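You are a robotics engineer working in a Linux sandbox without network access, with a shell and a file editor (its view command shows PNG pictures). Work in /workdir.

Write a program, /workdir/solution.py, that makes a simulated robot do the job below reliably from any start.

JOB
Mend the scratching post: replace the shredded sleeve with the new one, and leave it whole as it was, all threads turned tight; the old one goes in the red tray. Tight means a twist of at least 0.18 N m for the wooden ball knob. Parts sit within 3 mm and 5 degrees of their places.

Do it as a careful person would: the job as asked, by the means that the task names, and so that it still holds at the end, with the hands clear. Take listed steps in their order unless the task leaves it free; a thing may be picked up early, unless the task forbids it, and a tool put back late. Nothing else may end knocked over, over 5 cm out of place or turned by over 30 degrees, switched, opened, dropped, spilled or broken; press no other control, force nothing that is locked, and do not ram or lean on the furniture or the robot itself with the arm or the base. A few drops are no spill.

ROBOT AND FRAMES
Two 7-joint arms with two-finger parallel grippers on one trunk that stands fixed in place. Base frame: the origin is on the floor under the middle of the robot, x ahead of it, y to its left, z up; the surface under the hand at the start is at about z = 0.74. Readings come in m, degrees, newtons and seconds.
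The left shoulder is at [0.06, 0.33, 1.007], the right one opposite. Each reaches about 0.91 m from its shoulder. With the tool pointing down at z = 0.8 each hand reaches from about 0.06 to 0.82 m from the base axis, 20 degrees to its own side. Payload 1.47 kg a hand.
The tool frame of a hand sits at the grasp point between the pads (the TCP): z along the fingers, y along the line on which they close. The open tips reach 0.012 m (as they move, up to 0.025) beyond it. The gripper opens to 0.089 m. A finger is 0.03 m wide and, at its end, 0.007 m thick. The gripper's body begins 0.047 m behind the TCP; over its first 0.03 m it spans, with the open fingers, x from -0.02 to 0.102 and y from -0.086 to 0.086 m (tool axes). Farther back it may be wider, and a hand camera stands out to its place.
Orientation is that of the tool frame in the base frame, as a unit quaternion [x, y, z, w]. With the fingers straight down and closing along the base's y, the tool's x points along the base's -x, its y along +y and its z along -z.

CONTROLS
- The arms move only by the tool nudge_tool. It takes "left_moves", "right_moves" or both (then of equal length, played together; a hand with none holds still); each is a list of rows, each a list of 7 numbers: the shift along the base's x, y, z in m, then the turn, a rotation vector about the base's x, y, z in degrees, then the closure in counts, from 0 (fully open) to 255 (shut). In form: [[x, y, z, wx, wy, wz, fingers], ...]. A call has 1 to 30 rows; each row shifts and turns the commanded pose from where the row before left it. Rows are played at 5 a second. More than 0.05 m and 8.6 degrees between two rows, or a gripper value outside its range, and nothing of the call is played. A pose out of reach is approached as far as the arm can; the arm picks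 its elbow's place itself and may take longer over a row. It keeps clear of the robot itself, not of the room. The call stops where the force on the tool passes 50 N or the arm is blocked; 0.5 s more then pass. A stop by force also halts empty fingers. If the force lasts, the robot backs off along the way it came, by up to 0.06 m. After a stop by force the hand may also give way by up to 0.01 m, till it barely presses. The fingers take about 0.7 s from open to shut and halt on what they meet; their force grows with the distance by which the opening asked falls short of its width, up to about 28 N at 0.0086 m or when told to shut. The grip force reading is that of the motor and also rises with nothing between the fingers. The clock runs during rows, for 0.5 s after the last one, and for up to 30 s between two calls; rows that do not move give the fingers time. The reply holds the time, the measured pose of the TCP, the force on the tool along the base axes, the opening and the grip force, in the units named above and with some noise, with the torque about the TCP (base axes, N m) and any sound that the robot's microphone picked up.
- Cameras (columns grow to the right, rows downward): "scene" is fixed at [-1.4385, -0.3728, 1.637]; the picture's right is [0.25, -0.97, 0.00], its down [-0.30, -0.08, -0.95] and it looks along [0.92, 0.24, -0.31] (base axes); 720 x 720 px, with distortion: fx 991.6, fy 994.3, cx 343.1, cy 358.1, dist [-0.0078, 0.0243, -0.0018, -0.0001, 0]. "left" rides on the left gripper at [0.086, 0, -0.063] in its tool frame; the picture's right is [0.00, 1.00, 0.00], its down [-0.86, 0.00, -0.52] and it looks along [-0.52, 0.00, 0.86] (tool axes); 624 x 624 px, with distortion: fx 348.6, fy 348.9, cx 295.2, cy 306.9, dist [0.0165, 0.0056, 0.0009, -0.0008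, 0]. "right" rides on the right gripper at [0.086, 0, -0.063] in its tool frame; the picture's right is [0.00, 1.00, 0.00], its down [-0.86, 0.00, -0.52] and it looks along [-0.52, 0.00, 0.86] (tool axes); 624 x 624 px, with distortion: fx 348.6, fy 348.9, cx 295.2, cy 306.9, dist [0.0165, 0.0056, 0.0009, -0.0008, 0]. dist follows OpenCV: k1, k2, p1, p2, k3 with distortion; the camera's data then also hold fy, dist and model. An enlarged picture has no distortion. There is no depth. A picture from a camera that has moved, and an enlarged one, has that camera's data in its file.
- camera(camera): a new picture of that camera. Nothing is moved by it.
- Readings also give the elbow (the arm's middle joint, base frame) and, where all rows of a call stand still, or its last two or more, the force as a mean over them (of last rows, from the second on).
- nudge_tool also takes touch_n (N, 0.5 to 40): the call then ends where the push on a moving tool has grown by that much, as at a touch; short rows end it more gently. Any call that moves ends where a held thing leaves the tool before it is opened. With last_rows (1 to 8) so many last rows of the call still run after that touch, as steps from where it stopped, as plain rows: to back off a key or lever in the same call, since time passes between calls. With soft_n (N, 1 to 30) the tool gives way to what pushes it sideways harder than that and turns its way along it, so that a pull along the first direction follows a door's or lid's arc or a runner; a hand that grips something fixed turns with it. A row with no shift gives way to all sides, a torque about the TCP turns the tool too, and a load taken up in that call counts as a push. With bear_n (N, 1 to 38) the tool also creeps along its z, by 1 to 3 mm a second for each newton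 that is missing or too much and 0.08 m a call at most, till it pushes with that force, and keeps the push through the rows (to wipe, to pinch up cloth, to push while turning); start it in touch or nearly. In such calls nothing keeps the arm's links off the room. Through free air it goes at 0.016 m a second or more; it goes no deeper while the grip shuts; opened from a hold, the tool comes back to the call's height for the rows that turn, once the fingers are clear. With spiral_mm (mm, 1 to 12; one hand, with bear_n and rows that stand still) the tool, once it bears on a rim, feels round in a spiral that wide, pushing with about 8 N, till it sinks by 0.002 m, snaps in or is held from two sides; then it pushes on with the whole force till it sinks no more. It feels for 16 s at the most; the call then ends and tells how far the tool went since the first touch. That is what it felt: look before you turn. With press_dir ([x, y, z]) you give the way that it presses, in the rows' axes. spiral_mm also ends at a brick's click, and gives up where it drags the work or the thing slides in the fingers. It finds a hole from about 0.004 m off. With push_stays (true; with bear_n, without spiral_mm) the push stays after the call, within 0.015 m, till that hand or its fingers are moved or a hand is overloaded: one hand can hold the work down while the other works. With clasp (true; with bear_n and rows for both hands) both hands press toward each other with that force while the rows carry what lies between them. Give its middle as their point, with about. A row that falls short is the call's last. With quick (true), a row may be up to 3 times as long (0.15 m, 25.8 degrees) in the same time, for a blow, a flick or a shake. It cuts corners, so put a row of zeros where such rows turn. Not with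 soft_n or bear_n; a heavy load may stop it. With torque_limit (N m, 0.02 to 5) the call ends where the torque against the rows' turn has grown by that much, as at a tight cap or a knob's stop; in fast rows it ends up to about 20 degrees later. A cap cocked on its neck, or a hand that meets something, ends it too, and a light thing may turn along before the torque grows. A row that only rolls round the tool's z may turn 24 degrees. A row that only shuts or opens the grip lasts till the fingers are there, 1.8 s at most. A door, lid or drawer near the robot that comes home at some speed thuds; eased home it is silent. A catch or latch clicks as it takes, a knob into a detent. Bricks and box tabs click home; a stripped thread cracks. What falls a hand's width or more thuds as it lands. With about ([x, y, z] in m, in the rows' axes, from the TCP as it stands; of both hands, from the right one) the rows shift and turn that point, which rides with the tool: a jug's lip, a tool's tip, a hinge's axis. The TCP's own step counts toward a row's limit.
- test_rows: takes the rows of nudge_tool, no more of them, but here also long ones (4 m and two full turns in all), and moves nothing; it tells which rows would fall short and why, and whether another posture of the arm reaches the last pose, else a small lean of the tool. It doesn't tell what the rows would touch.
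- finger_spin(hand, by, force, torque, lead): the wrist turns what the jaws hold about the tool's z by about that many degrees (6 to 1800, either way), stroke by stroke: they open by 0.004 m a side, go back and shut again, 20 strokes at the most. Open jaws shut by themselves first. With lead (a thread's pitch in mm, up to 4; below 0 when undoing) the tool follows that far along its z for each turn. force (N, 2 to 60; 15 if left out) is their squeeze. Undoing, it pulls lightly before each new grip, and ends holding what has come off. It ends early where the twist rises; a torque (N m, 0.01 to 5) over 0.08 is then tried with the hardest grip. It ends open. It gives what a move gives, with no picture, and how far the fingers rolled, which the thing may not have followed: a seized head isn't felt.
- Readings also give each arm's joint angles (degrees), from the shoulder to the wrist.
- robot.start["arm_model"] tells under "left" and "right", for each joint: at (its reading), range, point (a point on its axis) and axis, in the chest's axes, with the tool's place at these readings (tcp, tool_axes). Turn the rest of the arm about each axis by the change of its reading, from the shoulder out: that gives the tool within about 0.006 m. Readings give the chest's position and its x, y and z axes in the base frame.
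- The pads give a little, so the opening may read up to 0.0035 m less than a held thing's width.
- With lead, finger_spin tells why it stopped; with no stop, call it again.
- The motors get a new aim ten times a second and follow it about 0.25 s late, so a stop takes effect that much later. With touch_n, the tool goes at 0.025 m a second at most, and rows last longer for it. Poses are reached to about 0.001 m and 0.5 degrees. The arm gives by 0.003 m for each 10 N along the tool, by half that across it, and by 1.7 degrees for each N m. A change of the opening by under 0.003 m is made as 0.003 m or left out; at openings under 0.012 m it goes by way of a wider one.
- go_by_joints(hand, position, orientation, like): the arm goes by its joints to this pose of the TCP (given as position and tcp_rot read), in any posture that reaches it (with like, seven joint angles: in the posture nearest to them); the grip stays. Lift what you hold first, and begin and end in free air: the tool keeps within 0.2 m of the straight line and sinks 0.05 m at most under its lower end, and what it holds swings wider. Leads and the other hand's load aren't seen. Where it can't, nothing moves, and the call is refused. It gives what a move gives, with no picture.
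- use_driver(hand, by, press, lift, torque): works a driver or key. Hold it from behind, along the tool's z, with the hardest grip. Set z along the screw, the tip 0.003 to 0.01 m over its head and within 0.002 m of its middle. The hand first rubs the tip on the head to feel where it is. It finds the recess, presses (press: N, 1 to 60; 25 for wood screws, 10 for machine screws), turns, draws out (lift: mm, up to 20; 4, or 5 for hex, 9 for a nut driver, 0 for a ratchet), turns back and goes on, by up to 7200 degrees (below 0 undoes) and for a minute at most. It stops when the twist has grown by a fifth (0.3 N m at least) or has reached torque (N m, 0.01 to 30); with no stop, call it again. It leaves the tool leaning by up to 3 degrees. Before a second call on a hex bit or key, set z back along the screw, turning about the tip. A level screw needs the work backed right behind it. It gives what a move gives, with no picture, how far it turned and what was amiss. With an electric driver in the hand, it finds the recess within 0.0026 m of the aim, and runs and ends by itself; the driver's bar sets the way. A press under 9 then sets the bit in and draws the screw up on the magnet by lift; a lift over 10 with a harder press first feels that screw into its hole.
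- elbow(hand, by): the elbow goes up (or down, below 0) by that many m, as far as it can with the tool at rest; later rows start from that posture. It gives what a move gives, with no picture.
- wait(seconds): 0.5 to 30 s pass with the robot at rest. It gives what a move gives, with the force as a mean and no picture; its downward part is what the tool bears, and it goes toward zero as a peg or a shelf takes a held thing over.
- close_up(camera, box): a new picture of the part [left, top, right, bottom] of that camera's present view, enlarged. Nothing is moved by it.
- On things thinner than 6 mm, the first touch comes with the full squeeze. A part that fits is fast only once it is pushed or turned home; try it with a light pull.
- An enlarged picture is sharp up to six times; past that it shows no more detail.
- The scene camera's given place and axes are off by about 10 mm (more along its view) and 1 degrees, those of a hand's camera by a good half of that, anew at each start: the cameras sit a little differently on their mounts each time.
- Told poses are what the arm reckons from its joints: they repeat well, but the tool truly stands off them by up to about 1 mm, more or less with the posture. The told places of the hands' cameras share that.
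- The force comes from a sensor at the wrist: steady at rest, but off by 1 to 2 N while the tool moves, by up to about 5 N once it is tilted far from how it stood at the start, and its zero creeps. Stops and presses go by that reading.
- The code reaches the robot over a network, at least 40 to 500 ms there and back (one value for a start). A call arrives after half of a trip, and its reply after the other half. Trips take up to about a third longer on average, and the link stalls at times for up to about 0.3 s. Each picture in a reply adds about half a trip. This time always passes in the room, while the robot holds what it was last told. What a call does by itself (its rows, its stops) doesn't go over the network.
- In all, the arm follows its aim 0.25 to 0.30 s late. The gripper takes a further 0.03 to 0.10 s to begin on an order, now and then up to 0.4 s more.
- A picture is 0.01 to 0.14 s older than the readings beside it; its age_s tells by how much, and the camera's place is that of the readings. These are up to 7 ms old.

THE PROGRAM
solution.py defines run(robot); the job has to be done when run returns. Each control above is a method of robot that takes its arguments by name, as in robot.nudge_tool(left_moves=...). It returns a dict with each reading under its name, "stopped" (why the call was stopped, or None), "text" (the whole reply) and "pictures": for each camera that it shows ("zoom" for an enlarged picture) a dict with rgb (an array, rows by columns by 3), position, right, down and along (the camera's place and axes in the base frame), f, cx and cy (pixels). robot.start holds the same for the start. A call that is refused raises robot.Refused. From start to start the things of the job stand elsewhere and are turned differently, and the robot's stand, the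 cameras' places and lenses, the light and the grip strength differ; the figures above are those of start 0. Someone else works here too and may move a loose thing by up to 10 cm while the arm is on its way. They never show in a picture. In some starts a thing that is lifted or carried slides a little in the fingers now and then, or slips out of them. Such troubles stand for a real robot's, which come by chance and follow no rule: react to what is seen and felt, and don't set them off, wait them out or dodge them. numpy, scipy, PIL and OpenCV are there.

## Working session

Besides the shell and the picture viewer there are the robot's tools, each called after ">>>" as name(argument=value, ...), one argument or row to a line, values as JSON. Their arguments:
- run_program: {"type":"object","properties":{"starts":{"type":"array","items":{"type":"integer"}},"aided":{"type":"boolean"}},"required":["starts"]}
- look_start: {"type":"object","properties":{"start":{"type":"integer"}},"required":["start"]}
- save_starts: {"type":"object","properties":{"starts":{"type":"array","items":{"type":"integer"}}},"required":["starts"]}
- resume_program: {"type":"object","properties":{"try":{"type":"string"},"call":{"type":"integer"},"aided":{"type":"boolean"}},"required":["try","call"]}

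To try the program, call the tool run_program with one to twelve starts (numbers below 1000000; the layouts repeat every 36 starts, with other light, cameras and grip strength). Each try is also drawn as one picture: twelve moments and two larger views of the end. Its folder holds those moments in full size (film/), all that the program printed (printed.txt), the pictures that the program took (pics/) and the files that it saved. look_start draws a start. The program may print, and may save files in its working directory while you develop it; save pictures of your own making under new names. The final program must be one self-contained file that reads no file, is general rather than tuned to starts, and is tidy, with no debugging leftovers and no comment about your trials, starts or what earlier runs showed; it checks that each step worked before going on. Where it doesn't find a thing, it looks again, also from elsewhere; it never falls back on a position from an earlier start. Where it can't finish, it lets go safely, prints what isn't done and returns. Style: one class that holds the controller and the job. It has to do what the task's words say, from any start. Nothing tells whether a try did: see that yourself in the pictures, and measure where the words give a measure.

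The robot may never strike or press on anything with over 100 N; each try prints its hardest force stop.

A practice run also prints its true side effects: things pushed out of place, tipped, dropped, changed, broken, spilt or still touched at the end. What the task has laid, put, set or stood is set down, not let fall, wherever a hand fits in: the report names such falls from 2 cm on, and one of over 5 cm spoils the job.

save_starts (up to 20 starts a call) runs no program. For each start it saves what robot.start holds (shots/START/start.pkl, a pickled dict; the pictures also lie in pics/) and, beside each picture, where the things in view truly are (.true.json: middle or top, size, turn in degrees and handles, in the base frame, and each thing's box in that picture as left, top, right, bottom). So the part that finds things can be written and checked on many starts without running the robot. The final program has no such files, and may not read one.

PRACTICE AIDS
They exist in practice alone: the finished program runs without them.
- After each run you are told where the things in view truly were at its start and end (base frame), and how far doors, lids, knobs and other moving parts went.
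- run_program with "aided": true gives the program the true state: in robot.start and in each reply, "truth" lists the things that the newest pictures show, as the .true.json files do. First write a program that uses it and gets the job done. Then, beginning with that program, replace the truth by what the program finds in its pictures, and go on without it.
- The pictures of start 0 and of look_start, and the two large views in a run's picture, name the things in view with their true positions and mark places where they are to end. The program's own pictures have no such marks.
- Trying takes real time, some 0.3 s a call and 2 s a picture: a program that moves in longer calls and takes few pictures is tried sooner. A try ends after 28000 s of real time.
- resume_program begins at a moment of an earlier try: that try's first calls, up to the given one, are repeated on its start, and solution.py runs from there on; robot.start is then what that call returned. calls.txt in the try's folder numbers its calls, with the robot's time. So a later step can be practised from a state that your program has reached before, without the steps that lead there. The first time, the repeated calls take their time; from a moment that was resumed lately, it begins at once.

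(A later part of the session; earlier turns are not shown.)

```bash
cd /workdir; cat src/c_plan.py
```

```text
    # ------------------------------------------------------------------ planning

    def usual_holds(self, name, axis=UP):
        """Ways to have a part in the fingers, as its foot and axis in the tool frame."""
        if name != "knob":
            choices = [(SLEEVE_TILT, SLEEVE_GRIP, short) for short in (0.005, 0.012, 0.019)]
        elif axis[2] > 0.7:
            choices = [(self.knob_tilt, KNOB_GRIP, 0.0)]
        else:
            choices = [(SLEEVE_TILT, KNOB_GRIP + 0.004, short) for short in (0.009, 0.013)]
        rots = [self.tool_axes(self.heading(0), tilt) for tilt, _, _ in choices]
        return [SimpleNamespace(foot=np.array([short, 0, -height]) @ rot, axis=UP @ rot, cost=200 * short)
                for (_, height, short), rot in zip(choices, rots)]

    @staticmethod
    def steep(hold):
        """Whether the fingers point along the part's axis."""
        return hold.axis[2] < -0.95

    def stance(self, name, foot, axis, ahead, hold, width):
        """Poses for handling a part: at it, near it with open fingers, and with it lifted free."""
        side = self.unit(np.array([0, 1, 0]) - hold.axis[1] * hold.axis)
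        rot = np.column_stack([ahead, np.cross(axis, ahead), axis]) @ [np.cross(side, hold.axis), side, hold.axis]
        place, raised = foot - rot @ hold.foot, rot
        lift = TRAY_RIM + ROOM + 0.005 - foot[2] if foot[2] < PLATE_TOP - 0.005 else 0.03
        if axis[2] < 0.9:
            lift = 0.06
        elif self.on_rod(foot) and name == "knob":
            lift, raised = STUD_TOP + 0.01 - foot[2], self.turn(np.radians(self.knob_lean) * np.cross(ahead, UP)) @ rot
        elif self.on_rod(foot):
            lift = STUD_TOP + ROOM - foot[2]
        back = 0.045 * axis + 0.04 * ahead if self.steep(hold) else 0.048 * axis - 0.055 * ahead
        return SimpleNamespace(at=(place, rot), near=(place + back, raised),
                               above=(foot + lift * UP - raised @ hold.foot, raised),
                               foot=foot, axis=axis, ahead=ahead, hold=hold, width=width, q_near=None, q_above=None)

    def stances(self, name, foot, axis=UP, holds=None, side_costs=(0.0, 0.0)):
        """Stances at a part that the arm can take, best first: roomy, and easy on the wrist.

        A slanted hand comes from the arm's right (side 0) or left (side 1); a change of side takes
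        a full roll of the wrist, so side_costs steers both ends of a carry to the same one.
        """
        outward = self.unit((foot - self.arms[self.hand].shoulder) * [1, 1, 0])
        lying = axis[2] < 0.7
        ends = [(foot, axis)] + [(foot + SLEEVE_LENGTH * axis, -axis)] * int(lying and name != "knob")
        skip = (name, "rod") if self.on_rod(foot) else (name,)
        widths = (0.07,) if name == "knob" else (OPEN, 0.072)
        queue, shares = [], np.linspace(0, 1, 5)
        for end, hold, width in itertools.product(ends, holds or self.usual_holds(name, axis), widths):
            around = [self.stance(name, *end, ahead, hold, width) for ahead in self.ring(end[1], 36)]
            swept = [(one.at[0] + share * (pose[0] - one.at[0]), pose[1])
                     for one in around for pose in (one.near, one.above) for share in shares]
            for stance, room in zip(around, self.hand_room(swept, width, skip).reshape(36, -1).min(axis=1)):
                stance.room, stance.side = room, int(np.cross(outward, stance.ahead)[2] < 0)
                askew = self.angle(stance.ahead, outward) - (180 if self.steep(hold) else 60)
                stance.cost = ((max(0.035 - room, 0) / 0.012) ** 3 + hold.cost + 60 * (widths[0] - width)
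                               + ((self.angle(stance.ahead, -UP) if lying else askew) / 55) ** 2
                               + (0 if lying or self.steep(hold) else side_costs[stance.side]))
                queue += [stance] * int(room > 0.004)
        while queue:
            stance = queue.pop(np.argmin([stance.cost for stance in queue]))
            if stance.q_near is not None:
                yield stance
            elif self.fill_in_joints(stance, outward):
                queue.append(stance)

    def fill_in_joints(self, stance, outward):
        """Add the arm's postures and their cost to a stance; False if the arm cannot take it."""
        key = (self.hand, *np.round(np.r_[stance.at[0], stance.at[1].ravel(), stance.above[0]], 5))
        if key not in self.known_joints:
            q = self.posture(stance.at)
            spare = (stance.above[0] + 0.004 * (outward + UP), stance.above[1])
            backing = q is not None and self.track([stance.at, stance.near], q)
            self.known_joints[key] = backing, backing and self.track([stance.at, spare], q)
        backing, lifting = self.known_joints[key]
        if not lifting or self.forearm_room(backing + lifting) < 0.01:
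            return False
        stance.q_near, stance.q_above = backing[-1], lifting[-1]
        bend, roll = np.degrees(backing + lifting)[:, 5:].T
        stance.cost += max(25 - bend.min(), 0) / 5 + max(np.abs(roll).max() - 150, 0) / 5
        return bend.min() > 10

    def best_stance(self, name, *arguments):
        stance = next(self.stances(name, *arguments), None)
        if stance is None:
            raise RuntimeError(f"the hand has no room or reach for {LABELS[name]}")
        return stance

    def side_costs(self, name, foot):
        """How awkward it is to handle an upright part at a place, from either side."""
        working, self.hand = self.hand, self.hand_for(name)
        costs = np.full(2, NO_WAY)
        for stance in self.stances(name, foot, UP, self.usual_holds(name)[:1], (0.0, 0.5)):
            costs = np.minimum(costs, stance.cost + (SIDE_CHANGE * (np.arange(2) != stance.side) if name != "knob" else 0))
            if stance.cost >= costs.max():
                break
        self.hand = working
        return costs

    def hand_for(self, name):
        return self.knob_hand if name == "knob" else "right"

    def seat(self, height):
        return self.plate.middle + height * UP

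    def knob_seat(self):
        """Where the knob's foot is with its thread turned in as far as it has been."""
        return self.seat(KNOB_SEAT + (THREAD_DEGREES - self.threaded) / 360 * PITCH_MM / 1000)

    def corner(self, index):
        return self.seat(PLATE_TOP) + 0.118 * self.heading(self.plate.yaw + 45 + 90 * index)

    def goal(self, name, place):
        if place == "corner":
            return self.corner(self.corners[name])
        if place == "tray":
            return self.tray.middle + TRAY_FLOOR * UP
        return self.seat({"new": LOWER_SEAT, "blue": UPPER_SEAT, "knob": KNOB_SEAT}[name])

    def plan_work(self):
        """Pick the knob's hand and its lean, and the plate corners where two parts can wait."""
        self.knob_hand = min(HANDS, key=lambda hand: np.linalg.norm(self.plate.middle - self.arms[hand].shoulder))
        for self.knob_tilt, self.knob_lean in itertools.product((0.0, -1.0, -3.0), (0.0, -2.0, -4.0)):
            if self.side_costs("knob", self.seat(KNOB_SEAT)).min() < NO_WAY:
                break
        actual, costs = self.parts, {}
        for corners in itertools.permutations(range(4), 2):
            self.parts, self.corners = dict(actual), dict(zip(("knob", "blue"), corners))
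            costs[corners] = sum(4 * np.linalg.norm(self.corner(index) - self.tray.middle) for index in corners)
            for name, place in PLAN[:-1]:
                taking = self.side_costs(name, self.parts[name].foot) if place != "corner" else 0
                self.parts[name] = SimpleNamespace(foot=self.goal(name, place), axis=UP)
                costs[corners] += (taking + self.side_costs(name, self.parts[name].foot)).min()
        self.parts, self.corners = actual, dict(zip(("knob", "blue"), min(costs, key=costs.get)))

    def route(self, start, goal, q):
        """The shortest clear path from start (at joints q) to goal with its joints, or None."""
        width = self.reading("gripper_width")
        ends = self.hand_room([start, goal], width, load=self.held) - 0.003
        spin = Rotation.from_matrix(goal[1] @ start[1].T).as_rotvec()
        paths = [[start, goal]]
        for height in np.arange(max(start[0][2], goal[0][2]), SAFE_HEIGHT + 0.001, 0.03):
            for shares in ((0,), (0.35,), (0.65,), (1,), (0, 1)):
                vias = [(np.r_[(start[0] + share * (goal[0] - start[0]))[:2], height],
                         self.turn(share * spin) @ start[1]) for share in shares]
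                paths.append([start, *vias, goal])
        paths.sort(key=lambda path: sum(np.linalg.norm(b[0] - a[0]) for a, b in zip(path, path[1:])))
        for path in paths:
            poses = self.subdivide(path, 0.012, 5.0)
            away = np.array([[np.linalg.norm(pose[0] - end[0]) for end in (start, goal)] for pose in poses])
            needed = np.minimum(ROOM, (ends + 0.1 * np.maximum(away - 0.05, 0)).min(axis=1))
            if (self.hand_room(poses, width, load=self.held) >= needed).all():
                joints = self.track(path, q)
                if joints and self.forearm_room(joints) > 0.01:
                    return path, joints
        return None

    def way_up(self, pose, q):
        """A route from a pose to a place above everything on the table."""
        inward = self.unit((self.arms[self.hand].shoulder - pose[0]) * [1, 1, 0])
        for pull in (0, 0.05, 0.1, -0.05, 0.15, 0.2, 0.25):
            high = (np.r_[(pose[0] + pull * inward)[:2], max(SAFE_HEIGHT, pose[0][2])], pose[1])
            found = self.inverse(high, q) is not None and self.route(pose, high, q)
            if found:
                return found
        raise RuntimeError("there is no clear way for the arm")

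    # ------------------------------------------------------------------ motion

    def reading(self, name):
        return self.state[f"{self.hand}_{name}"]

    def pose(self):
        return np.array(self.reading("position")), Rotation.from_quat(self.reading("tcp_rot")).as_matrix()

    def joints(self):
        return np.radians(self.reading("joint angles"))

    def command(self, control, **arguments):
        """Run a control, notice a lost load, and return why the call was stopped, if it was."""
        self.state = getattr(self.robot, control)(**arguments)
        stopped = self.state["stopped"] or ""
        if self.held and (self.reading("gripper_width") < self.held.width - 0.015 or "left the tool" in stopped):
            lost, self.held = self.held, None
            raise RuntimeError(f"{LABELS[lost.name]} slipped out of the fingers")
        return stopped

    def play(self, rows, **options):
        """Play rows of shift and turn at the present closure; return why they were stopped."""
        rows = [[*map(float, row), self.closure[self.hand]] for row in rows]
        for first in range(0, len(rows), 30):
            stopped = self.command("nudge_tool", **{self.hand + "_moves": rows[first:first + 30]}, **options)
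            if stopped:
                return stopped
        return ""

    def follow(self, poses, step, **options):
        poses = [self.pose(), *self.subdivide([self.pose(), *poses], step)]
        rows = [np.r_[b[0] - a[0], Rotation.from_matrix(b[1] @ a[1].T).as_rotvec(degrees=True)]
                for a, b in zip(poses, poses[1:])]
        return self.play(rows + [np.zeros(6)], **options)

    def move(self, *poses, step=0.04, **options):
        """Go through the poses in straight lines and make sure of having arrived."""
        for _ in range(2):
            stopped = self.follow(poses, step, **options)
            if stopped:
                raise RuntimeError(f"the arm was stopped: {stopped}")
            miss = np.linalg.norm(self.pose()[0] - poses[-1][0])
            if miss < 0.0012 or miss > 0.03:
                break
            poses = poses[-1:]
        if miss > 0.005:
            raise RuntimeError("the arm fell short of its goal")

    def shifted(self, shift):
        place, rot = self.pose()
        return place + shift, rot

    def swing(self, pose, q, halvings=2):
        """Move by the joints, high above the table; a move that is refused is made in two halves."""
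        try:
            stopped = self.command("go_by_joints", hand=self.hand, position=pose[0].tolist(), like=np.degrees(q).tolist(),
                                   orientation=Rotation.from_matrix(pose[1]).as_quat().tolist())
        except self.robot.Refused:
            if not halvings:
                raise
            half = (self.joints() + q) / 2
            place, rot = self.forward(half)[0]
            self.swing((np.r_[place[:2], max(place[2], SAFE_HEIGHT)], rot), half, halvings - 1)
            return self.swing(pose, q, halvings - 1)
        if stopped:
            raise RuntimeError(f"the arm was stopped: {stopped}")

    def rise(self):
        """Go above everything on the table; a load on the rod is first drawn off it."""
        if self.held and self.on_rod(self.load_foot()) and self.load_foot()[2] < STUD_TOP + 0.004:
            self.move(self.shifted((STUD_TOP + 0.006 - self.load_foot()[2]) * UP), step=0.015)
        if self.pose()[0][2] < SAFE_HEIGHT - 0.045:
            self.move(*self.way_up(self.pose(), self.joints())[0][1:])

    def travel(self, goal, q, onward=()):
        """Go to a pose: directly if that is clear and the arm can go onward, else over the top to joints q."""
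        found = self.route(self.pose(), goal, self.joints())
        if found and np.abs(found[1][-1] - q).max() < 1.0 and self.track([goal, *onward], found[1][-1]):
            path = found[0]
        else:
            path, joints = self.way_up(goal, q)
            path = path[::-1]
            self.rise()
            self.swing(path[0], joints[-1])
        self.move(*path[1:], step=0.03 if self.held else 0.04)

    def roll_wrist(self, q):
        """Roll the hand about its own axis till the last joint is that of q."""
        now = self.joints()
        self.move(*[self.forward(np.r_[now[:6], roll])[0] for roll in np.linspace(now[6], q[6], 4)[1:]])

    def set_fingers(self, width):
        self.closure[self.hand] = int(round(255 * (1 - width / OPEN)))
        self.play(np.zeros((2, 6)))

    def force(self):
        self.command("wait", seconds=0.5)
        return np.array(self.reading("contact_force"))

    def use(self, hand):
        """Make a hand the working one; the other one first goes out of the way."""
        if hand != self.hand:
            self.rest()
            self.hand = hand

    def rest(self):
        side = 1 if self.hand == "left" else -1
        pose = (np.array([0.3, 0.56 * side, SAFE_HEIGHT + 0.04]), self.tool_axes(self.heading(-45 * side), 0))
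        if np.linalg.norm(self.pose()[0] - pose[0]) > 0.02:
            self.rise()
            self.swing(pose, self.posture(pose))
```

```bash
cd /workdir; cat src/d_vision.py src/d2_fit.py
```

```text
    # ------------------------------------------------------------------ pictures

    def view(self, hand, reply):
        """An undistorted picture of a hand camera with its told place."""
        picture = reply["pictures"][hand]
        lens = np.array([[picture["f"], 0, picture["cx"]], [0, picture.get("fy", picture["f"]), picture["cy"]], [0, 0, 1]])
        told = np.column_stack([picture["right"], picture["down"], picture["along"]])
        view = SimpleNamespace(
            hand=hand, lens=lens, told=(np.array(picture["position"]), Rotation.from_matrix(told).as_matrix()),
            rgb=cv2.undistort(np.asarray(picture["rgb"], np.uint8), lens, np.array(picture.get("dist", np.zeros(5)))),
            tool=(np.array(self.state[hand + "_position"]), Rotation.from_quat(self.state[hand + "_tcp_rot"]).as_matrix()),
            valid=cv2.undistort(np.ones(picture["rgb"].shape[:2], np.uint8), lens, np.array(picture.get("dist", np.zeros(5)))),
            width=self.state[hand + "_gripper_width"], load=self.held, layers={})
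        view.eye, view.rot = self.camera_pose(view, self.mounts[hand])
        return view

    def look(self):
        self.command("wait", seconds=0.5)
        return self.view(self.hand, self.robot.camera(camera=self.hand))

    def camera_pose(self, view, mount):
        place, rot = view.told
        return place + rot @ mount[:3], rot @ self.turn(mount[3:])

    @staticmethod
    def project(view, points):
        local = (points - view.eye) @ view.rot
        return (local / np.maximum(local[..., 2:], 1e-3)) @ view.lens[:2].T

    @staticmethod
    def match_features(views):
        """Pairs of views (i, j) and the rays in each to the same feature."""
        sift = cv2.SIFT_create(2500, contrastThreshold=0.02, enable_precise_upscale=True)
        features, matches = [], []
        for view in views:
            keys, codes = sift.detectAndCompute(cv2.cvtColor(view.rgb, cv2.COLOR_RGB2GRAY), None)
            pixels = np.array([(*key.pt, 1.0) for key in keys])
            features.append((pixels, np.sqrt(codes / codes.sum(axis=1, keepdims=True))))
        for (i, (pixels_i, codes_i)), (j, (pixels_j, codes_j)) in itertools.combinations(enumerate(features), 2):
            unlike = 1 - codes_i @ codes_j.T
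            partner = unlike.argmin(axis=1)
            best, second = np.partition(unlike, 1, axis=1)[:, :2].T
            good = (best < 0.64 * second) & (unlike.argmin(axis=0)[partner] == np.arange(len(partner)))
            good &= np.linalg.norm(pixels_i - pixels_j[partner], axis=1) > 4  # else it is on the hand itself
            matches += [(i, j, a, b) for a, b in zip(pixels_i[good] @ np.linalg.inv(views[i].lens).T,
                                                     pixels_j[partner[good]] @ np.linalg.inv(views[j].lens).T)]
        return [np.array(column) for column in zip(*matches)]

    def finger_target(self, views):
        """A view of an open hand, points on its fingers' edges, and each pixel's distance from those edges."""
        brightest = np.max([cv2.cvtColor(view.rgb, cv2.COLOR_RGB2GRAY) for view in views], axis=0)
        clear = cv2.threshold((45 * np.log(brightest + 10.0)).astype(np.uint8), 0, 1, cv2.THRESH_OTSU)[1]
        distance = cv2.distanceTransform(clear, cv2.DIST_L2, 0) - cv2.distanceTransform(1 - clear, cv2.DIST_L2, 0)
        edges = np.linspace(FINGER_EDGES[:, 0], FINGER_EDGES[:, 1], 25).reshape(-1, 3) + [0, views[-1].width / 2, 0]
        place, rot = views[-1].tool
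        return views[-1], place + np.vstack([edges, edges * [1, -1, 1]]) @ rot.T, cv2.GaussianBlur(distance, (0, 0), 1)

    def calibrate(self, views):
        """Find how the cameras sit: rays to the same feature meet, and the fingers show where they are.

        Returns the features' places.
        """
        first, second, rays_a, rays_b = self.match_features(views)
        targets = [self.finger_target([view for view in views if view.hand == hand]) for hand in HANDS]

        def finger_misses(mounts):
            for (view, edges, distance), mount in zip(targets, mounts.reshape(2, 6)):
                view.eye, view.rot = self.camera_pose(view, mount)
                yield map_coordinates(distance, self.project(view, edges).T[::-1], order=1, output=float, mode="nearest")

        def rays(mounts):
            poses = [self.camera_pose(view, mounts.reshape(2, 6)[HANDS.index(view.hand)]) for view in views]
            eyes, rots = (np.array(column) for column in zip(*poses))
            return (eyes[first], eyes[second] - eyes[first],
                    np.einsum("nij,nj->ni", rots[first], rays_a), np.einsum("nij,nj->ni", rots[second], rays_b))

        def misses(mounts):
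            _, base, a, b = rays(mounts)
            normal_a, normal_b = np.cross(base, a), np.cross(base, b)
            return views[0].lens[0, 0] * (a * normal_b).sum(axis=1) / np.sqrt((normal_a ** 2 + normal_b ** 2).sum(axis=1))

        mounts, spread = np.zeros(12), np.tile([0.008] * 3 + [0.015] * 3, 2)
        for gate, finger_gate, scale in ((25, 0, 4.0), (6, 0, 1.0), (6, 14, 3.0), (3, 4, 0.7)):
            keep, sure = np.abs(misses(mounts)) < gate, np.abs([*finger_misses(mounts)]) < finger_gate
            mounts = least_squares(
                lambda x: np.r_[misses(x)[keep], np.array([*finger_misses(x)])[sure], 0.3 * x / spread],
                mounts, loss="cauchy", f_scale=scale, x_scale=spread).x
        if keep.sum() < 100:
            raise RuntimeError("the pictures have too little in common to calibrate the cameras")
        self.mounts = dict(zip(HANDS, mounts.reshape(2, 6)))
        for view in views:
            view.eye, view.rot = self.camera_pose(view, self.mounts[view.hand])
        eye, base, a, b = (column[keep] for column in rays(mounts))
        normal = np.cross(a, b)
        return eye + a * ((np.cross(base, b) * normal).sum(axis=1) / (normal ** 2).sum(axis=1))[:, None]

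    def map_clutter(self, points):
        """Keep the well confirmed points that stand on the table apart from the work, as columns."""
        points = points[(points[:, 2] > TABLE + 0.02) & (points[:, 2] < SAFE_HEIGHT) & (points[:, 0] > 0.15)]
        points = points[KDTree(points).query_ball_point(points, 0.012, return_length=True) >= 3]
        apart = (np.abs(self.inside(self.plate, points)) > PLATE_HALF + 0.01).any(axis=1)
        apart &= (np.abs(self.inside(self.tray, points)) > TRAY_HALF + 0.015).any(axis=1)
        apart &= np.linalg.norm((points - self.parts["new"].foot)[:, :2], axis=1) > RADIUS + 0.025
        columns = [(x, y, z) for x, y, top in points[apart] for z in np.arange(top, TABLE, -0.015)]
        self.clutter = KDTree(np.unique(np.round(np.array(columns + [(0, 0, 0)]) / 0.008), axis=0) * 0.008)

    def look_around(self):
        """Views over the table, each round from other spots; a hand with a load looks on its own."""
        aside = 0.05 * min(self.rounds, 1) * self.heading(137 * self.rounds) + 0.04 * bool(self.held) * UP
        self.rounds += 1
        views = []
        for hand, place, yaw, tilt in SURVEY:
            if hand == self.hand or not self.held:
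                self.use(hand)
                pose = (place + aside, self.tool_axes(self.heading(yaw), tilt))
                q = self.posture(pose)
                if q is not None:
                    self.rise()
                    self.swing(pose, q)
                    views.append(self.look())
        return views

    # ------------------------------------------------------------------ finding things by their outlines

    def outline(self, view, name, feet, axes, band, count):
        """Points inside and outside the outline that a thing shows the camera, one row for each pose.

        The axis of the plate or the tray is its level heading.
        """
        feet, axes, sight = feet[:, None], axes[:, None], view.eye - feet[:, None]
        share = (2 * np.arange(count)[:, None] + 1) / count - 1
        grow = band * (0.15 + 0.85 * (0.618 * np.arange(count)[:, None] % 1)) * np.array([-1, 1])[:, None, None, None]
        pieces = []
        if name in BOXES:
            (length, width), top = BOXES[name]
            across = np.cross(UP, axes)
            for out, along, reach, span in ((axes, across, length, width), (across, axes, width, length)):
                for sign in (-1, 1):
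                    wall_seen = sign * (sight * out).sum(axis=-1, keepdims=True) > reach
                    pieces.append(feet + sign * (reach + grow) * out + 0.8 * span * share * along
                                  + np.where(wall_seen, TABLE, top) * UP)
            return np.concatenate(pieces, axis=2)
        bottom, top, radius = self.bare_rod() if name == "rod" else OUTLINES[name]
        height = (sight * axes).sum(axis=-1, keepdims=True)
        toward = self.unit(sight - height * axes)
        side = np.cross(axes, toward)
        graze = np.arccos(np.minimum(radius / (sight * toward).sum(axis=-1, keepdims=True), 1))
        flank = (bottom + top + 0.9 * share * (top - bottom)) / 2
        curves = [(sign * graze, flank) for sign in (-1, 1)] * (name != "knob")
        for hidden, level in ((height > bottom, bottom - grow), (height < top, top + grow)):
            curves.append((np.where(hidden, share * graze, np.pi + share * (np.pi - graze)), level))
        for phase, level in curves:
            pieces.append(feet + level * axes + (radius + grow) * (np.cos(phase) * toward + np.sin(phase) * side))
        if name == "knob":
            sight = sight - BALL_HEIGHT * axes
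            seen = BALL_RADIUS / np.sqrt(1 - BALL_RADIUS ** 2 / (sight ** 2).sum(axis=-1, keepdims=True))
            for phase in (np.pi * share / 2, np.pi * share / 2 + np.pi):
                rim = np.cos(phase) * side + np.sin(phase) * np.cross(self.unit(sight), side)
                pieces.append(feet + BALL_HEIGHT * axes + (seen + grow) * rim)
        return np.concatenate(pieces, axis=2)

    def bare_rod(self):
        covered = [part.foot[2] + SLEEVE_LENGTH for part in self.parts.values() if self.on_rod(part.foot)]
        return min(max(covered, default=PLATE_TOP), ROD_TOP), ROD_TOP, ROD_RADIUS

    def layers(self, view, name):
        """A picture as brightness, warmth, likeness to a thing's colour, and where the hand leaves it free."""
        if name not in view.layers:
            smooth = cv2.GaussianBlur(view.rgb.astype(np.float32), (0, 0), 0.8)
            red, green, blue = np.log((smooth + 4) / (290 - smooth)).transpose(2, 0, 1)
            warmth = red - blue
            redness = np.clip((red - green - 0.55 * np.abs(warmth)) / 0.2 - 0.5, 0, 1) * np.clip(warmth / 0.3 - 0.7, 0, 1)
            likeness = {"tray": redness, "blue": np.clip(-warmth / 0.7 - 1, 0, 1), "plate": np.clip(warmth, -1, 0.8) + 0.5
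                        }.get(name, np.clip((warmth - 0.35) / 0.75, 0, 1) * (1 - redness))
            free = cv2.erode(view.valid, np.ones((5, 5)), borderValue=0)
            (place, rot), tip, half = view.tool, self.fingertip(view.width) + 0.002, view.width / 2
            covers = [place + np.array([(x, side * y, z) for x in (-0.018, 0.018) for y, z in (
                (half - 0.001, tip), (half + 0.012, tip), (half, -0.045), (half + 0.045, -0.045))]) @ rot.T for side in (-1, 1)]
            if view.load and view.load.name != name:
                covers.append(self.outline(view, view.load.name, (place + rot @ view.load.foot)[None],
                                           (rot @ view.load.axis)[None], 0.003, 12)[1, 0])
            for cover in covers:
                cv2.fillConvexPoly(free, cv2.convexHull(self.project(view, cover).astype(np.int32)), 0)
            view.layers[name] = np.dstack([green, warmth, likeness, free]).astype(np.float32)
        return view.layers[name]

    def contrast(self, views, names, poses, band, count=24):
        """For each pose (foot, axis): how well the outlines of things stand out, and how much of them shows.

        Names map to heights above the foot. The band is how far off an outline may be.
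        """
        total, shown = np.zeros((2, len(poses)))
        for view, (name, height) in itertools.product(views, names.items()):
            pixel = np.linalg.norm(np.r_[poses[0, :2], max(poses[0, 2] + height, TABLE)] - view.eye) / view.lens[0, 0]
            points = self.outline(view, name, poses[:, :3] + height * UP, self.unit(poses[:, 3:]), max(band, 3 * pixel), count)
            inner, outer = (cv2.remap(self.layers(view, name), pixels, None, cv2.INTER_LINEAR)
                            for pixels in np.clip(self.project(view, points), -9, 9999).astype(np.float32))
            step = np.linalg.norm(inner[..., :2] - outer[..., :2], axis=-1)
            free = inner[..., 3] * outer[..., 3]
            total += (free * (inner[..., 2] - outer[..., 2] + inner[..., 2] * step / (step + 0.5))).mean(axis=1) / 2
            shown += free.mean(axis=1)
        return total, shown

    def fit(self, views, names, foot, axis, shifts, turns=(), pivot=0.0):
        """The pose within some shifts and turns (about a point on the axis) at which outlines fit best."""
        start = np.r_[foot, axis]
        sways = [np.cross(np.radians(turn), axis) for turn in turns]
        basis = np.array([np.r_[shift, 0, 0, 0] for shift in shifts] + [np.r_[-pivot * sway, sway] for sway in sways])
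        random, band = np.random.default_rng(0), min(np.abs(basis[:, :3]).max() / 2, 0.008)
        trials = random.uniform(-1, 1, (60 * len(basis) ** 2, len(basis)))
        for _ in range(4 + 2 * len(basis)):
            scores = self.contrast(views, names, start + trials @ basis, band)[0] - 0.03 * np.abs(trials).sum(axis=1)
            best = trials[np.argsort(-scores)[:12 + 4 * len(basis)]]
            trials = np.clip(random.multivariate_normal(best.mean(axis=0), 1.8 * np.cov(best.T), 60 * len(basis)), -1.2, 1.2)
            band *= 0.7
        pose = start + best.mean(axis=0) @ basis
        total, shown = self.contrast(views, names, pose[None], 0.003)
        return SimpleNamespace(foot=pose[:3], axis=self.unit(pose[3:]), quality=total[0] / max(shown[0], 0.25 * len(views)))

    def search(self, views, names, poses, *freedom):
        """Fit from the most promising of many poses and return the best result."""
        scores = np.concatenate([self.contrast(views, names, chunk, 0.02, 8)[0]
                                 for chunk in np.array_split(poses, len(poses) // 2000 + 1)])
        fits = []
        for _ in range(min(len(poses), 4)):
            pose = poses[np.argmax(scores)]
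            scores[np.linalg.norm((poses - pose) * [1, 1, 1, 0.05, 0.05, 0.05], axis=1) < 0.03] = -np.inf
            fits.append(self.fit(views, names, pose[:3], pose[3:], *freedom))
        return max(fits, key=lambda fit: fit.quality)

    @staticmethod
    def table_poses(step, axes):
        return np.array([(x, y, 0, *axis) for x in np.arange(0.14, 0.92, step) for y in np.arange(-0.5, 0.55, step)
                         for axis in axes])

    @staticmethod
    def found(fit, label):
        if fit.quality < GOOD_FIT:
            raise RuntimeError(f"{label} is not seen")
        return fit

    @staticmethod
    def yaw_of(axis):
        return np.degrees(np.arctan2(axis[1], axis[0]))

    def find_post(self, views, anywhere=False):
        """Measure where the post stands, by what is on its rod, and how its plate is turned."""
        names = {name: part.foot[2] for name, part in self.parts.items() if self.on_rod(part.foot)}
        names.update({} if "blue" in names else {"rod": 0.0})
        fit = self.fit(views, names, self.plate.middle, UP, 0.012 * LEVEL)
        if anywhere and fit.quality < 0.45:
            fit = self.search(views, names, self.table_poses(0.012, [UP]), 0.012 * LEVEL)
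        shift = self.found(fit, "the post").foot - self.plate.middle
        for part in self.parts.values():
            if (np.abs(self.inside(self.plate, part.foot)) < PLATE_HALF).all():
                part.foot = part.foot + shift
        self.plate.middle = fit.foot
        if all(view.rot[2, 2] < -0.6 for view in views) or anywhere:
            poses = np.array([np.r_[fit.foot, self.heading(self.plate.yaw + turn)] for turn in range(-44, 45, 2)])
            self.plate.yaw = self.yaw_of(poses[np.argmax(self.contrast(views, {"plate": 0}, poses, 0.006)[0]), 3:])

    def find_tray(self, views, anywhere=False):
        freedom = (0.016 * LEVEL, [16 * UP])
        fit = self.fit(views, {"tray": 0}, self.tray.middle, self.heading(self.tray.yaw), *freedom)
        if anywhere and fit.quality < 0.55:
            poses = self.table_poses(0.02, [self.heading(yaw) for yaw in range(0, 180, 20)])
            fit = self.search(views, {"tray": 0}, poses, *freedom)
        self.tray = SimpleNamespace(middle=self.found(fit, "the red tray").foot, yaw=self.yaw_of(fit.axis))

    def ground(self, points):
        """The height of the table, the plate or the tray under points."""
        on_plate = (np.abs(self.inside(self.plate, points)) < PLATE_HALF).all(axis=-1)
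        in_tray = (np.abs(self.inside(self.tray, points)) < TRAY_HALF).all(axis=-1)
        return np.where(on_plate, PLATE_TOP, np.where(in_tray, TRAY_FLOOR, TABLE))

    def refit(self, views, name):
        """Fit a part close to where it is thought to be."""
        part = self.parts[name]
        return self.fit(views, {name: 0}, part.foot, part.axis, 0.012 * LEVEL, [12 * UP] * int(part.axis[2] < 0.9), MIDDLE[name])

    def locate(self, views, name):
        """Find a part anywhere: back on the rod, standing, or lying on its side."""
        middle, dip, height = (BALL_HEIGHT, 0.26, BALL_RADIUS) if name == "knob" else (MIDDLE[name], 0.0, RADIUS)
        standing = self.table_poses(0.012, [UP])
        standing[:, 2] = self.ground(standing[:, :3])
        lying = self.table_poses(0.016, [self.unit(self.heading(yaw) - dip * UP) for yaw in range(0, 360 if dip else 180, 30)])
        lying[:, 2] = self.ground(lying[:, :3]) + height
        lying[:, :3] -= middle * lying[:, 3:]
        standing, lying = (poses[self.gaps(poses[:, :3] + middle * poses[:, 3:]) > 0.008] for poses in (standing, lying))
        stacked = sum(self.on_rod(part.foot) for part in self.parts.values())
        seat = self.knob_seat() if name == "knob" else self.seat(LOWER_SEAT + stacked * SLEEVE_LENGTH)
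        fits = [self.fit(views, {name: 0}, seat, UP, 0.002 * LEVEL), self.search(views, {name: 0}, standing, 0.012 * LEVEL),
                self.search(views, {name: 0}, lying, 0.016 * np.eye(3), 20 * np.eye(3), middle)]
        self.parts[name] = self.found(max(fits, key=lambda fit: fit.quality), LABELS[name])

    def find_work(self, views):
        """Find the post, the tray, and each part that is not in the hand."""
        self.find_post(views, anywhere=True)
        self.find_tray(views, anywhere=True)
        for name in [] if self.held else list(self.parts):
            if not self.on_rod(self.parts[name].foot):
                self.parts[name] = self.refit(views, name)
                if self.parts[name].quality < 0.4:
                    del self.parts[name]
        for name in LABELS:
            if name not in self.parts and not self.held:
                self.locate(views, name)

    def survey(self):
        """Look over the table with both hands; calibrate the cameras, find everything and plan the work."""
        views = self.start_views + self.look_around()
        points = self.calibrate(views)
        self.find_work(views)
        self.map_clutter(points)
        self.plan_work()

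    def recheck(self, name):
        """Take a close look at a part and return how far it is from where it was thought to be."""
        view, before = self.look(), self.parts[name].foot
        if self.on_rod(before):
            self.find_post([view])
            self.found(self.refit([view], name), LABELS[name])
        else:
            self.parts[name] = self.found(self.refit([view], name), LABELS[name])
        return np.linalg.norm(self.parts[name].foot - before)

    def check_load(self):
        """Measure how the load sits in the fingers and return the view."""
        view, held = self.look(), self.held
        place, rot = view.tool
        foot, axis, side = place + rot @ held.foot, rot @ held.axis, rot[:, 1]
        ahead, knob = self.unit(np.cross(side, axis)), held.name == "knob"
        fits = [self.fit([view], {held.name: 0}, foot, axis, [0.5 * slide * ahead, 0.002 * side, slide * axis],
                         [sway * side] + [sway * ahead] * knob, (place - foot) @ axis)
                for slide, sway in ((0.006, 4), (0.014, 25) if knob else (0.04, 12))]
        fit = self.found(fits[int(fits[1].quality > fits[0].quality + 0.01)], LABELS[held.name] + " in the hand")
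        held.foot, held.axis = (fit.foot - place) @ rot, fit.axis @ rot
        return view
```

```bash
cd /workdir; cat src/e_job.py; echo ------; cat src/dev.py
```

```text
    # ------------------------------------------------------------------ handling the parts

    def load_foot(self):
        place, rot = self.pose()
        return place + rot @ self.held.foot

    def spin(self, by):
        """Turn the knob along its thread; return why the turning stopped."""
        options = {"lead": PITCH_MM, "torque": TIGHT_NM} if by > 0 else {"lead": -PITCH_MM}
        return self.command("finger_spin", hand=self.hand, by=by, force=30, **options) or self.state["text"]

    def approach(self, name, goal):
        """Bring the open fingers round a part, following it if it has been moved."""
        for _ in range(5):
            part = self.parts[name]
            stance = self.best_stance(name, part.foot, part.axis, None, self.side_costs(name, goal))
            self.travel(stance.near, stance.q_near, [stance.at, stance.above])
            self.set_fingers(stance.width)
            if self.recheck(name) > 0.006:
                continue
            part = self.parts[name]
            flipped = part.axis @ stance.axis < 0
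            foot, axis = (part.foot + SLEEVE_LENGTH * part.axis, -part.axis) if flipped else (part.foot, part.axis)
            ahead = self.unit(stance.ahead - axis * (stance.ahead @ axis))
            stance = self.stance(name, foot, axis, ahead, stance.hold, stance.width)
            self.move(stance.at, step=0.01, touch_n=8)
            if self.recheck(name) < 0.005:
                self.parts[name] = SimpleNamespace(foot=foot, axis=axis)
                return stance
            self.move(stance.near, step=0.02)
        raise RuntimeError(f"{LABELS[name]} does not stay in one place")

    def unscrew(self):
        for _ in range(8):
            if "come off" in self.spin(-1800):
                return
        raise RuntimeError("the knob does not come off its thread")

    def pick(self, name, goal):
        stance = self.approach(name, goal)
        q = self.joints()
        threaded = name == "knob" and self.on_rod(self.parts[name].foot)
        if threaded:
            self.unscrew()
        self.set_fingers(0.0)
        width = self.reading("gripper_width")
        if abs(width - 2 * (BALL_RADIUS if name == "knob" else RADIUS)) > 0.006:
            raise RuntimeError(f"the fingers did not close on {LABELS[name]}")
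        del self.parts[name]
        self.held = SimpleNamespace(name=name, width=width, foot=stance.hold.foot, axis=stance.axis @ stance.at[1],
                                    tilt=stance.hold.tilt, cost=0.0)
        self.move((stance.above[0], stance.above[1] @ stance.at[1].T @ self.pose()[1]), step=0.015)
        if threaded:
            self.roll_wrist(q)
        self.check_load()
        self.move(self.shifted(max(stance.above[0][2] - stance.at[0][2] + stance.foot[2] - self.load_foot()[2], 0) * UP))

    def lower(self, goal):
        """Let the load down until it rests at the goal's height, giving way to the rod on the way."""
        free = self.force()
        for _ in range(16):
            height = self.load_foot()[2] - goal[2]
            if height > 0.01:
                touched = self.follow([self.shifted((0.006 - height) * UP)], 0.005, touch_n=4)
            else:
                touched = self.follow([self.shifted(-0.014 * UP)], 0.002, touch_n=3)
            height = self.load_foot()[2] - goal[2]
            if touched and height < 0.005:
                return
            if height < -0.02 or touched and not self.on_rod(goal) and height < 0.012:
                break
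            if touched:
                push = (self.force() - free) * [1, 1, 0]
                self.play([np.r_[0.001 * self.unit(push) * (np.linalg.norm(push) > 0.5) + 0.001 * UP, 0, 0, 0]])
        raise RuntimeError(f"{LABELS[self.held.name]} does not come to rest in its place")

    def start_thread(self, stance):
        """Feel the knob onto the stud."""
        place, rot = stance.at
        self.follow([(place + (STUD_TOP - depth - KNOB_SEAT) * UP, rot) for depth in (0.002, 0.01)], 0.002, touch_n=3)
        if self.load_foot()[2] > STUD_TOP - 0.0035:
            self.play(np.zeros((10, 6)), bear_n=8, spiral_mm=5, press_dir=[0, 0, -1])
        if not STUD_TOP - 0.012 < self.load_foot()[2] < STUD_TOP - 0.003:
            raise RuntimeError("the knob does not go onto the stud")

    def tighten(self):
        for _ in range(8):
            if "twist" in self.spin(1800):
                return
        raise RuntimeError("the knob does not get tight")

    def put(self, name, place):
        for _ in range(4):
            goal = self.goal(name, place)
            side_costs = SIDE_CHANGE * (np.arange(2) != (self.joints()[6] < 0))
            stance = self.best_stance(name, goal, UP, [self.held], side_costs)
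            inward = self.unit((self.arms[self.hand].shoulder - goal) * [1, 1, 0])
            entry = (stance.above[0] + 0.06 * inward * (place == "rod"), stance.above[1])
            q = self.inverse(entry, stance.q_above)
            self.travel(entry, stance.q_above if q is None else q, [stance.above, stance.at, stance.near])
            self.check_load(place)
            if np.linalg.norm(self.goal(name, place) - goal) < 0.008:
                break
        for _ in range(3):
            goal = self.goal(name, place)
            stance = self.stance(name, goal, UP, stance.ahead, self.held, stance.width)
            climb = max(stance.above[0][2] - self.pose()[0][2], 0)
            self.move(self.shifted(climb * UP), stance.above, step=0.015)
            if self.check_load() < 0.0015:
                break
        q = self.joints()
        if name == "knob" and place == "rod":
            self.start_thread(stance)
            self.held = None
            self.parts[name] = SimpleNamespace(foot=goal, axis=UP)
            self.tighten()
            self.set_fingers(stance.width)
            self.roll_wrist(q)
        else:
            self.lower(goal)
            self.parts[name] = SimpleNamespace(foot=np.r_[self.load_foot()[:2], goal[2]], axis=UP)
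            self.held = None
            self.set_fingers(stance.width)
        self.move((self.pose()[0] + stance.near[0] - stance.at[0], stance.near[1]), step=0.015)
        self.recheck(name)

    # ------------------------------------------------------------------ the job

    def is_at(self, name, place):
        part = self.parts.get(name)
        if part is None or part.axis[2] < 0.98:
            return False
        if place == "corner":
            return not self.on_rod(part.foot)
        offset = part.foot - self.goal(name, place)
        return abs(offset[2]) < 0.005 and np.linalg.norm(offset[:2]) < 0.015

    def bring(self, name, place):
        for _ in range(6):
            try:
                if self.is_at(name, place):
                    return
                if not self.held:
                    self.use(self.hand_for(name))
                    self.pick(name, self.goal(name, place))
                self.put(name, place)
            except (RuntimeError, self.robot.Refused) as setback:
                print(f"Trying again: {setback}.")
                raise
        raise RuntimeError(f"{LABELS[name]} could not be brought to its place")

    def mend(self):
        self.survey()
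        self.plan_work()
        for name, place in PLAN:
            self.bring(name, place)
        self.rest()


def run(robot):
    PostRepair(robot).mend()
------


# ================= development harness =================
import pickle, time, traceback
NAMES = {"knob": "wooden ball knob", "blue": "blue sleeve", "old": "shredded sleeve", "new": "new sleeve"}
np.set_printoptions(precision=4, suppress=True, linewidth=200)
class Dev(PostRepair):
    def __init__(self, robot):
        self.logf = open("log.txt", "w", buffering=1); self.truth = {}; self.shots = []; self.tag = ""; self.ncall = 0
        super().__init__(robot); self.learn(robot.start)
    def log(self, *a): print(*a, file=self.logf)
    def learn(self, r):
        for t in r.get("truth") or []: self.truth[t["name"]] = t
    def command(self, control, **a):
        try: return super().command(control, **a)
        finally:
            self.learn(self.state); r = self.reading
            o = {k: v for k, v in a.items() if k not in ("hand", "position", "orientation", "like") and not k.endswith("moves")}
            n = len(a.get(self.hand + "_moves", []))
            extra = " | ".join(x for x in self.state["text"].split("\n") if not x.startswith(("left", "right", "chest", "time", "stopped")))
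            if control != "wait" or self.tag == "force":
                self.log(f"  {self.state['time']:6.1f} {self.hand[0]} {control[:6]}{n or ''} {o or ''} p{r('position')} F{r('contact_force')} w{r('gripper_width')} q{[round(x) for x in r('joint angles')]} {self.state['stopped'] or ''} {extra}")
    def force(self):
        self.tag = "force"; f = super().force(); self.tag = ""; return f
    def view(self, hand, reply):
        v = super().view(hand, reply); self.learn(reply)
        st = [f.name for f in traceback.extract_stack()][-6:-1]
        import copy
        self.shots.append(dict(hand=hand, lens=v.lens, told=v.told, tool=v.tool, width=v.width, png=cv2.imencode(".png", v.rgb)[1], truth=copy.deepcopy(self.truth), fresh=[t["name"] for t in reply.get("truth") or []],
                               held=copy.deepcopy(self.held), parts=copy.deepcopy(self.parts), plate=copy.deepcopy(self.plate), tray=copy.deepcopy(self.tray), stack=st, time=self.state["time"]))
        return v
    def true_part(self, name):
        t = self.truth[NAMES[name]]; c = np.array(t["centre"])
        return SimpleNamespace(foot=c - UP * (0.0295 if name == "knob" else 0.051), axis=UP, tilt=t["tilt"])
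    def pick(self, name, goal): self.log("PICK", name); super().pick(name, goal)
    def put(self, name, place): self.log("PUT", name, place); super().put(name, place)
    def plan_work(self): super().plan_work(); self.log("PLAN", self.knob_hand, self.knob_tilt, self.knob_lean, self.corners, "clutter", self.clutter.n)
class Aided(Dev):
    def find_work(self, views):
        b, t = self.truth["scratching post base"], self.truth["post scrap"]
        self.plate = SimpleNamespace(middle=np.r_[b["centre"][:2], 0], yaw=b["yaw"]); self.tray = SimpleNamespace(middle=np.r_[t["top"][:2], 0], yaw=t["yaw"])
        self.parts = {n: self.true_part(n) for n in NAMES}
    def recheck(self, name):
        self.look(); old, self.parts[name] = self.parts[name], self.true_part(name)
        b, t = self.truth["scratching post base"], self.truth["post scrap"]
        self.plate.middle = np.r_[b["centre"][:2], 0]; self.tray.middle = np.r_[t["top"][:2], 0]
        d = np.linalg.norm(old.foot - self.parts[name].foot); self.log("  recheck", name, self.parts[name].foot, "moved %.4f" % d, "base", self.plate.middle[:2], "tray", self.tray.middle[:2]); return d
    def check_load(self, place=None):
        self.look(); p, R = self.pose(); t = self.true_part(self.held.name); f = (t.foot - p) @ R
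        self.tray.middle = np.r_[self.truth["post scrap"]["top"][:2], 0]
        d = np.linalg.norm(f - self.held.foot); self.log("  load", self.held.name, "shift", R @ (f - self.held.foot), "tilt", t.tilt); self.held.foot = f; return d
def run(robot):
    J = KIND(robot)
    try: J.mend()
    except Exception: J.log(traceback.format_exc()); print(traceback.format_exc()[-300:])
    finally: pickle.dump(dict(shots=J.shots, mounts=J.mounts, start={k: v for k, v in robot.start.items() if k != "pictures"}, clutter=J.clutter.data), open("shots.pkl", "wb"))
```

```bash
cd /workdir; ls runs | tail -30; cat t3.py x1.py 2>/dev/null | head -80; ls runs/019_*; cat runs/019_*/log.txt | head -60 | cut -c1-330
```

```text
013_start12
013_start18
013_start25
013_start28
013_start3
013_start30
013_start31
013_start34
013_start4
013_start7
014_start0
015_start0
016_start0
016_start12
016_start23
016_start33
017_start12
017_start23
017_start31
017_start37
017_start39
017_start40
017_start43
017_start50
017_start54
017_start58
017_start61
017_start64
018_start43
019_start43
from kin import *
np.set_printoptions(precision=1,suppress=True,linewidth=150)
S=start(0); A=Arm(S,'right'); L=Arm(S,'left')
q=np.radians(S['right_joint angles'])
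for p,y,t in [([0.40,-0.14,1.18],15,0),([0.38,-0.02,1.18],0,-8),([0.40,0.08,1.15],-25,-15)]:
    q,ok=A.ik(np.array(p),orient(y,t),q); print(p,ok,np.degrees(q))
q=np.radians([28,10,5,85,0,80,130])
for p,y,t in [([0.50,-0.10,1.15],80,-12),([0.45,-0.20,1.12],60,20)]:
    q,ok=A.ik(np.array(p),orient(y,t),q); print(p,ok,np.degrees(q))
q=np.radians(S['left_joint angles'])
for p,y,t in [([0.36,0.2,1.18],0,-5),([0.30,0.45,1.2],30,0)]:
    q,ok=L.ik(np.array(p),orient(y,t),q); print(p,ok,np.degrees(q))
for s in range(36):
    S=start(s); print(s,S['left_position'],np.array(S['left_joint angles']),S['right_position'],np.array(S['right_joint angles']))
print(np.degrees(A.lim),np.degrees(L.lim))
def run(robot):
    f=open('log.txt','w',buffering=1)
    def show(r,tag):
        R=Rotation.from_quat(r['right_tcp_rot']).as_matrix()
        c=robot.camera(camera='right'); T={t['name']:t for t in c.get('truth') or []}
        k=T.get('wooden ball knob',{}); b=T.get('scratching post base',{})
        print(tag,'%.0f'%r['time'],r['right_position'],'z',np.degrees(R[:2,2]).round(1),'q7',r['right_joint angles'][6],'w',r['right_gripper_width'],r['right_contact_force'],r['right_ft_torque'],'| knob',k.get('centre'),k.get('yaw'),k.get('tilt'),'base',b.get('centre'),b.get('yaw'),b.get('tilt'),r['stopped'] or '',' '.join(x for x in r['text'].split('\n') if not x.startswith(('left','right','chest','time','stopped'))),file=f)
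    r=robot.finger_spin(hand='right',by=-430,force=30,lead=-1.25); show(r,'spin')
    def roll(deg,c,n=6,dz=0,**o): return robot.nudge_tool(right_moves=[[0,0,dz/n,0,0,deg/n,c]]*n,**o)
    for i in range(5):
        r=roll(-72,90,3); r=roll(0,255,2); show(r,'grip')
        r=roll(72,255,6,bear_n=4,press_dir=[0,0,1]); show(r,'pull')
        if r['right_position'][2]>1.027: break
        r=roll(0,90,2)
calls.txt
film
film.png
log.txt
pics
printed.txt
solution.py
spin 232 [0.6195, -0.1478, 1.0164] z [-0.5  1.1] q7 -49.6 w 0.0573 [0.1, 0.0, 0.0] [-0.01, 0.01, 0.0] | knob [0.619, -0.148, 1.004] -152.0 0 base [0.619, -0.148, 0.861] -21.0 0  fingers rolled: -430.0 strokes: 4
grip 235 [0.6194, -0.1481, 1.0169] z [0.9 0.9] q7 20.4 w 0.0389 [0.1, -0.4, -0.1] [0.04, 0.01, -0.01] | knob [0.619, -0.148, 1.004] -152.0 0 base [0.619, -0.148, 0.861] -21.0 0  
pull 237 [0.6193, -0.1481, 1.017] z [-0.6  1. ] q7 -49.7 w 0.0389 [-0.4, 0.0, -5.6] [-0.04, 0.04, 0.01] | knob [0.619, -0.148, 1.005] -80.0 0 base [0.619, -0.148, 0.861] -21.0 0  
grip 241 [0.6193, -0.1482, 1.0188] z [0.8 0.8] q7 20.3 w 0.0389 [-0.2, 0.1, 0.2] [-0.03, -0.03, 0.0] | knob [0.619, -0.148, 1.005] -80.0 0 base [0.619, -0.148, 0.861] -21.0 0  
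pull 243 [0.6198, -0.1472, 1.0214] z [-0.4  1. ] q7 -49.7 w 0.0389 [0.2, 0.0, -0.9] [0.02, 0.03, 0.0] | knob [0.62, -0.148, 1.007] -8.0 1 base [0.619, -0.148, 0.861] -21.0 0  
grip 248 [0.6195, -0.1476, 1.0207] z [0.9 0.8] q7 20.6 w 0.0389 [0.2, 0.3, 0.0] [-0.05, 0.03, -0.01] | knob [0.62, -0.148, 1.005] -9.0 0 base [0.619, -0.148, 0.861] -21.0 0  
pull 249 [0.6197, -0.1475, 1.03] z [-0.3  1.2] q7 -49.8 w 0.0389 [-0.1, -0.1, -0.7] [0.02, -0.02, 0.0] | knob [0.62, -0.148, 1.014] 63.0 0 base [0.619, -0.148, 0.861] -21.0 0  
```

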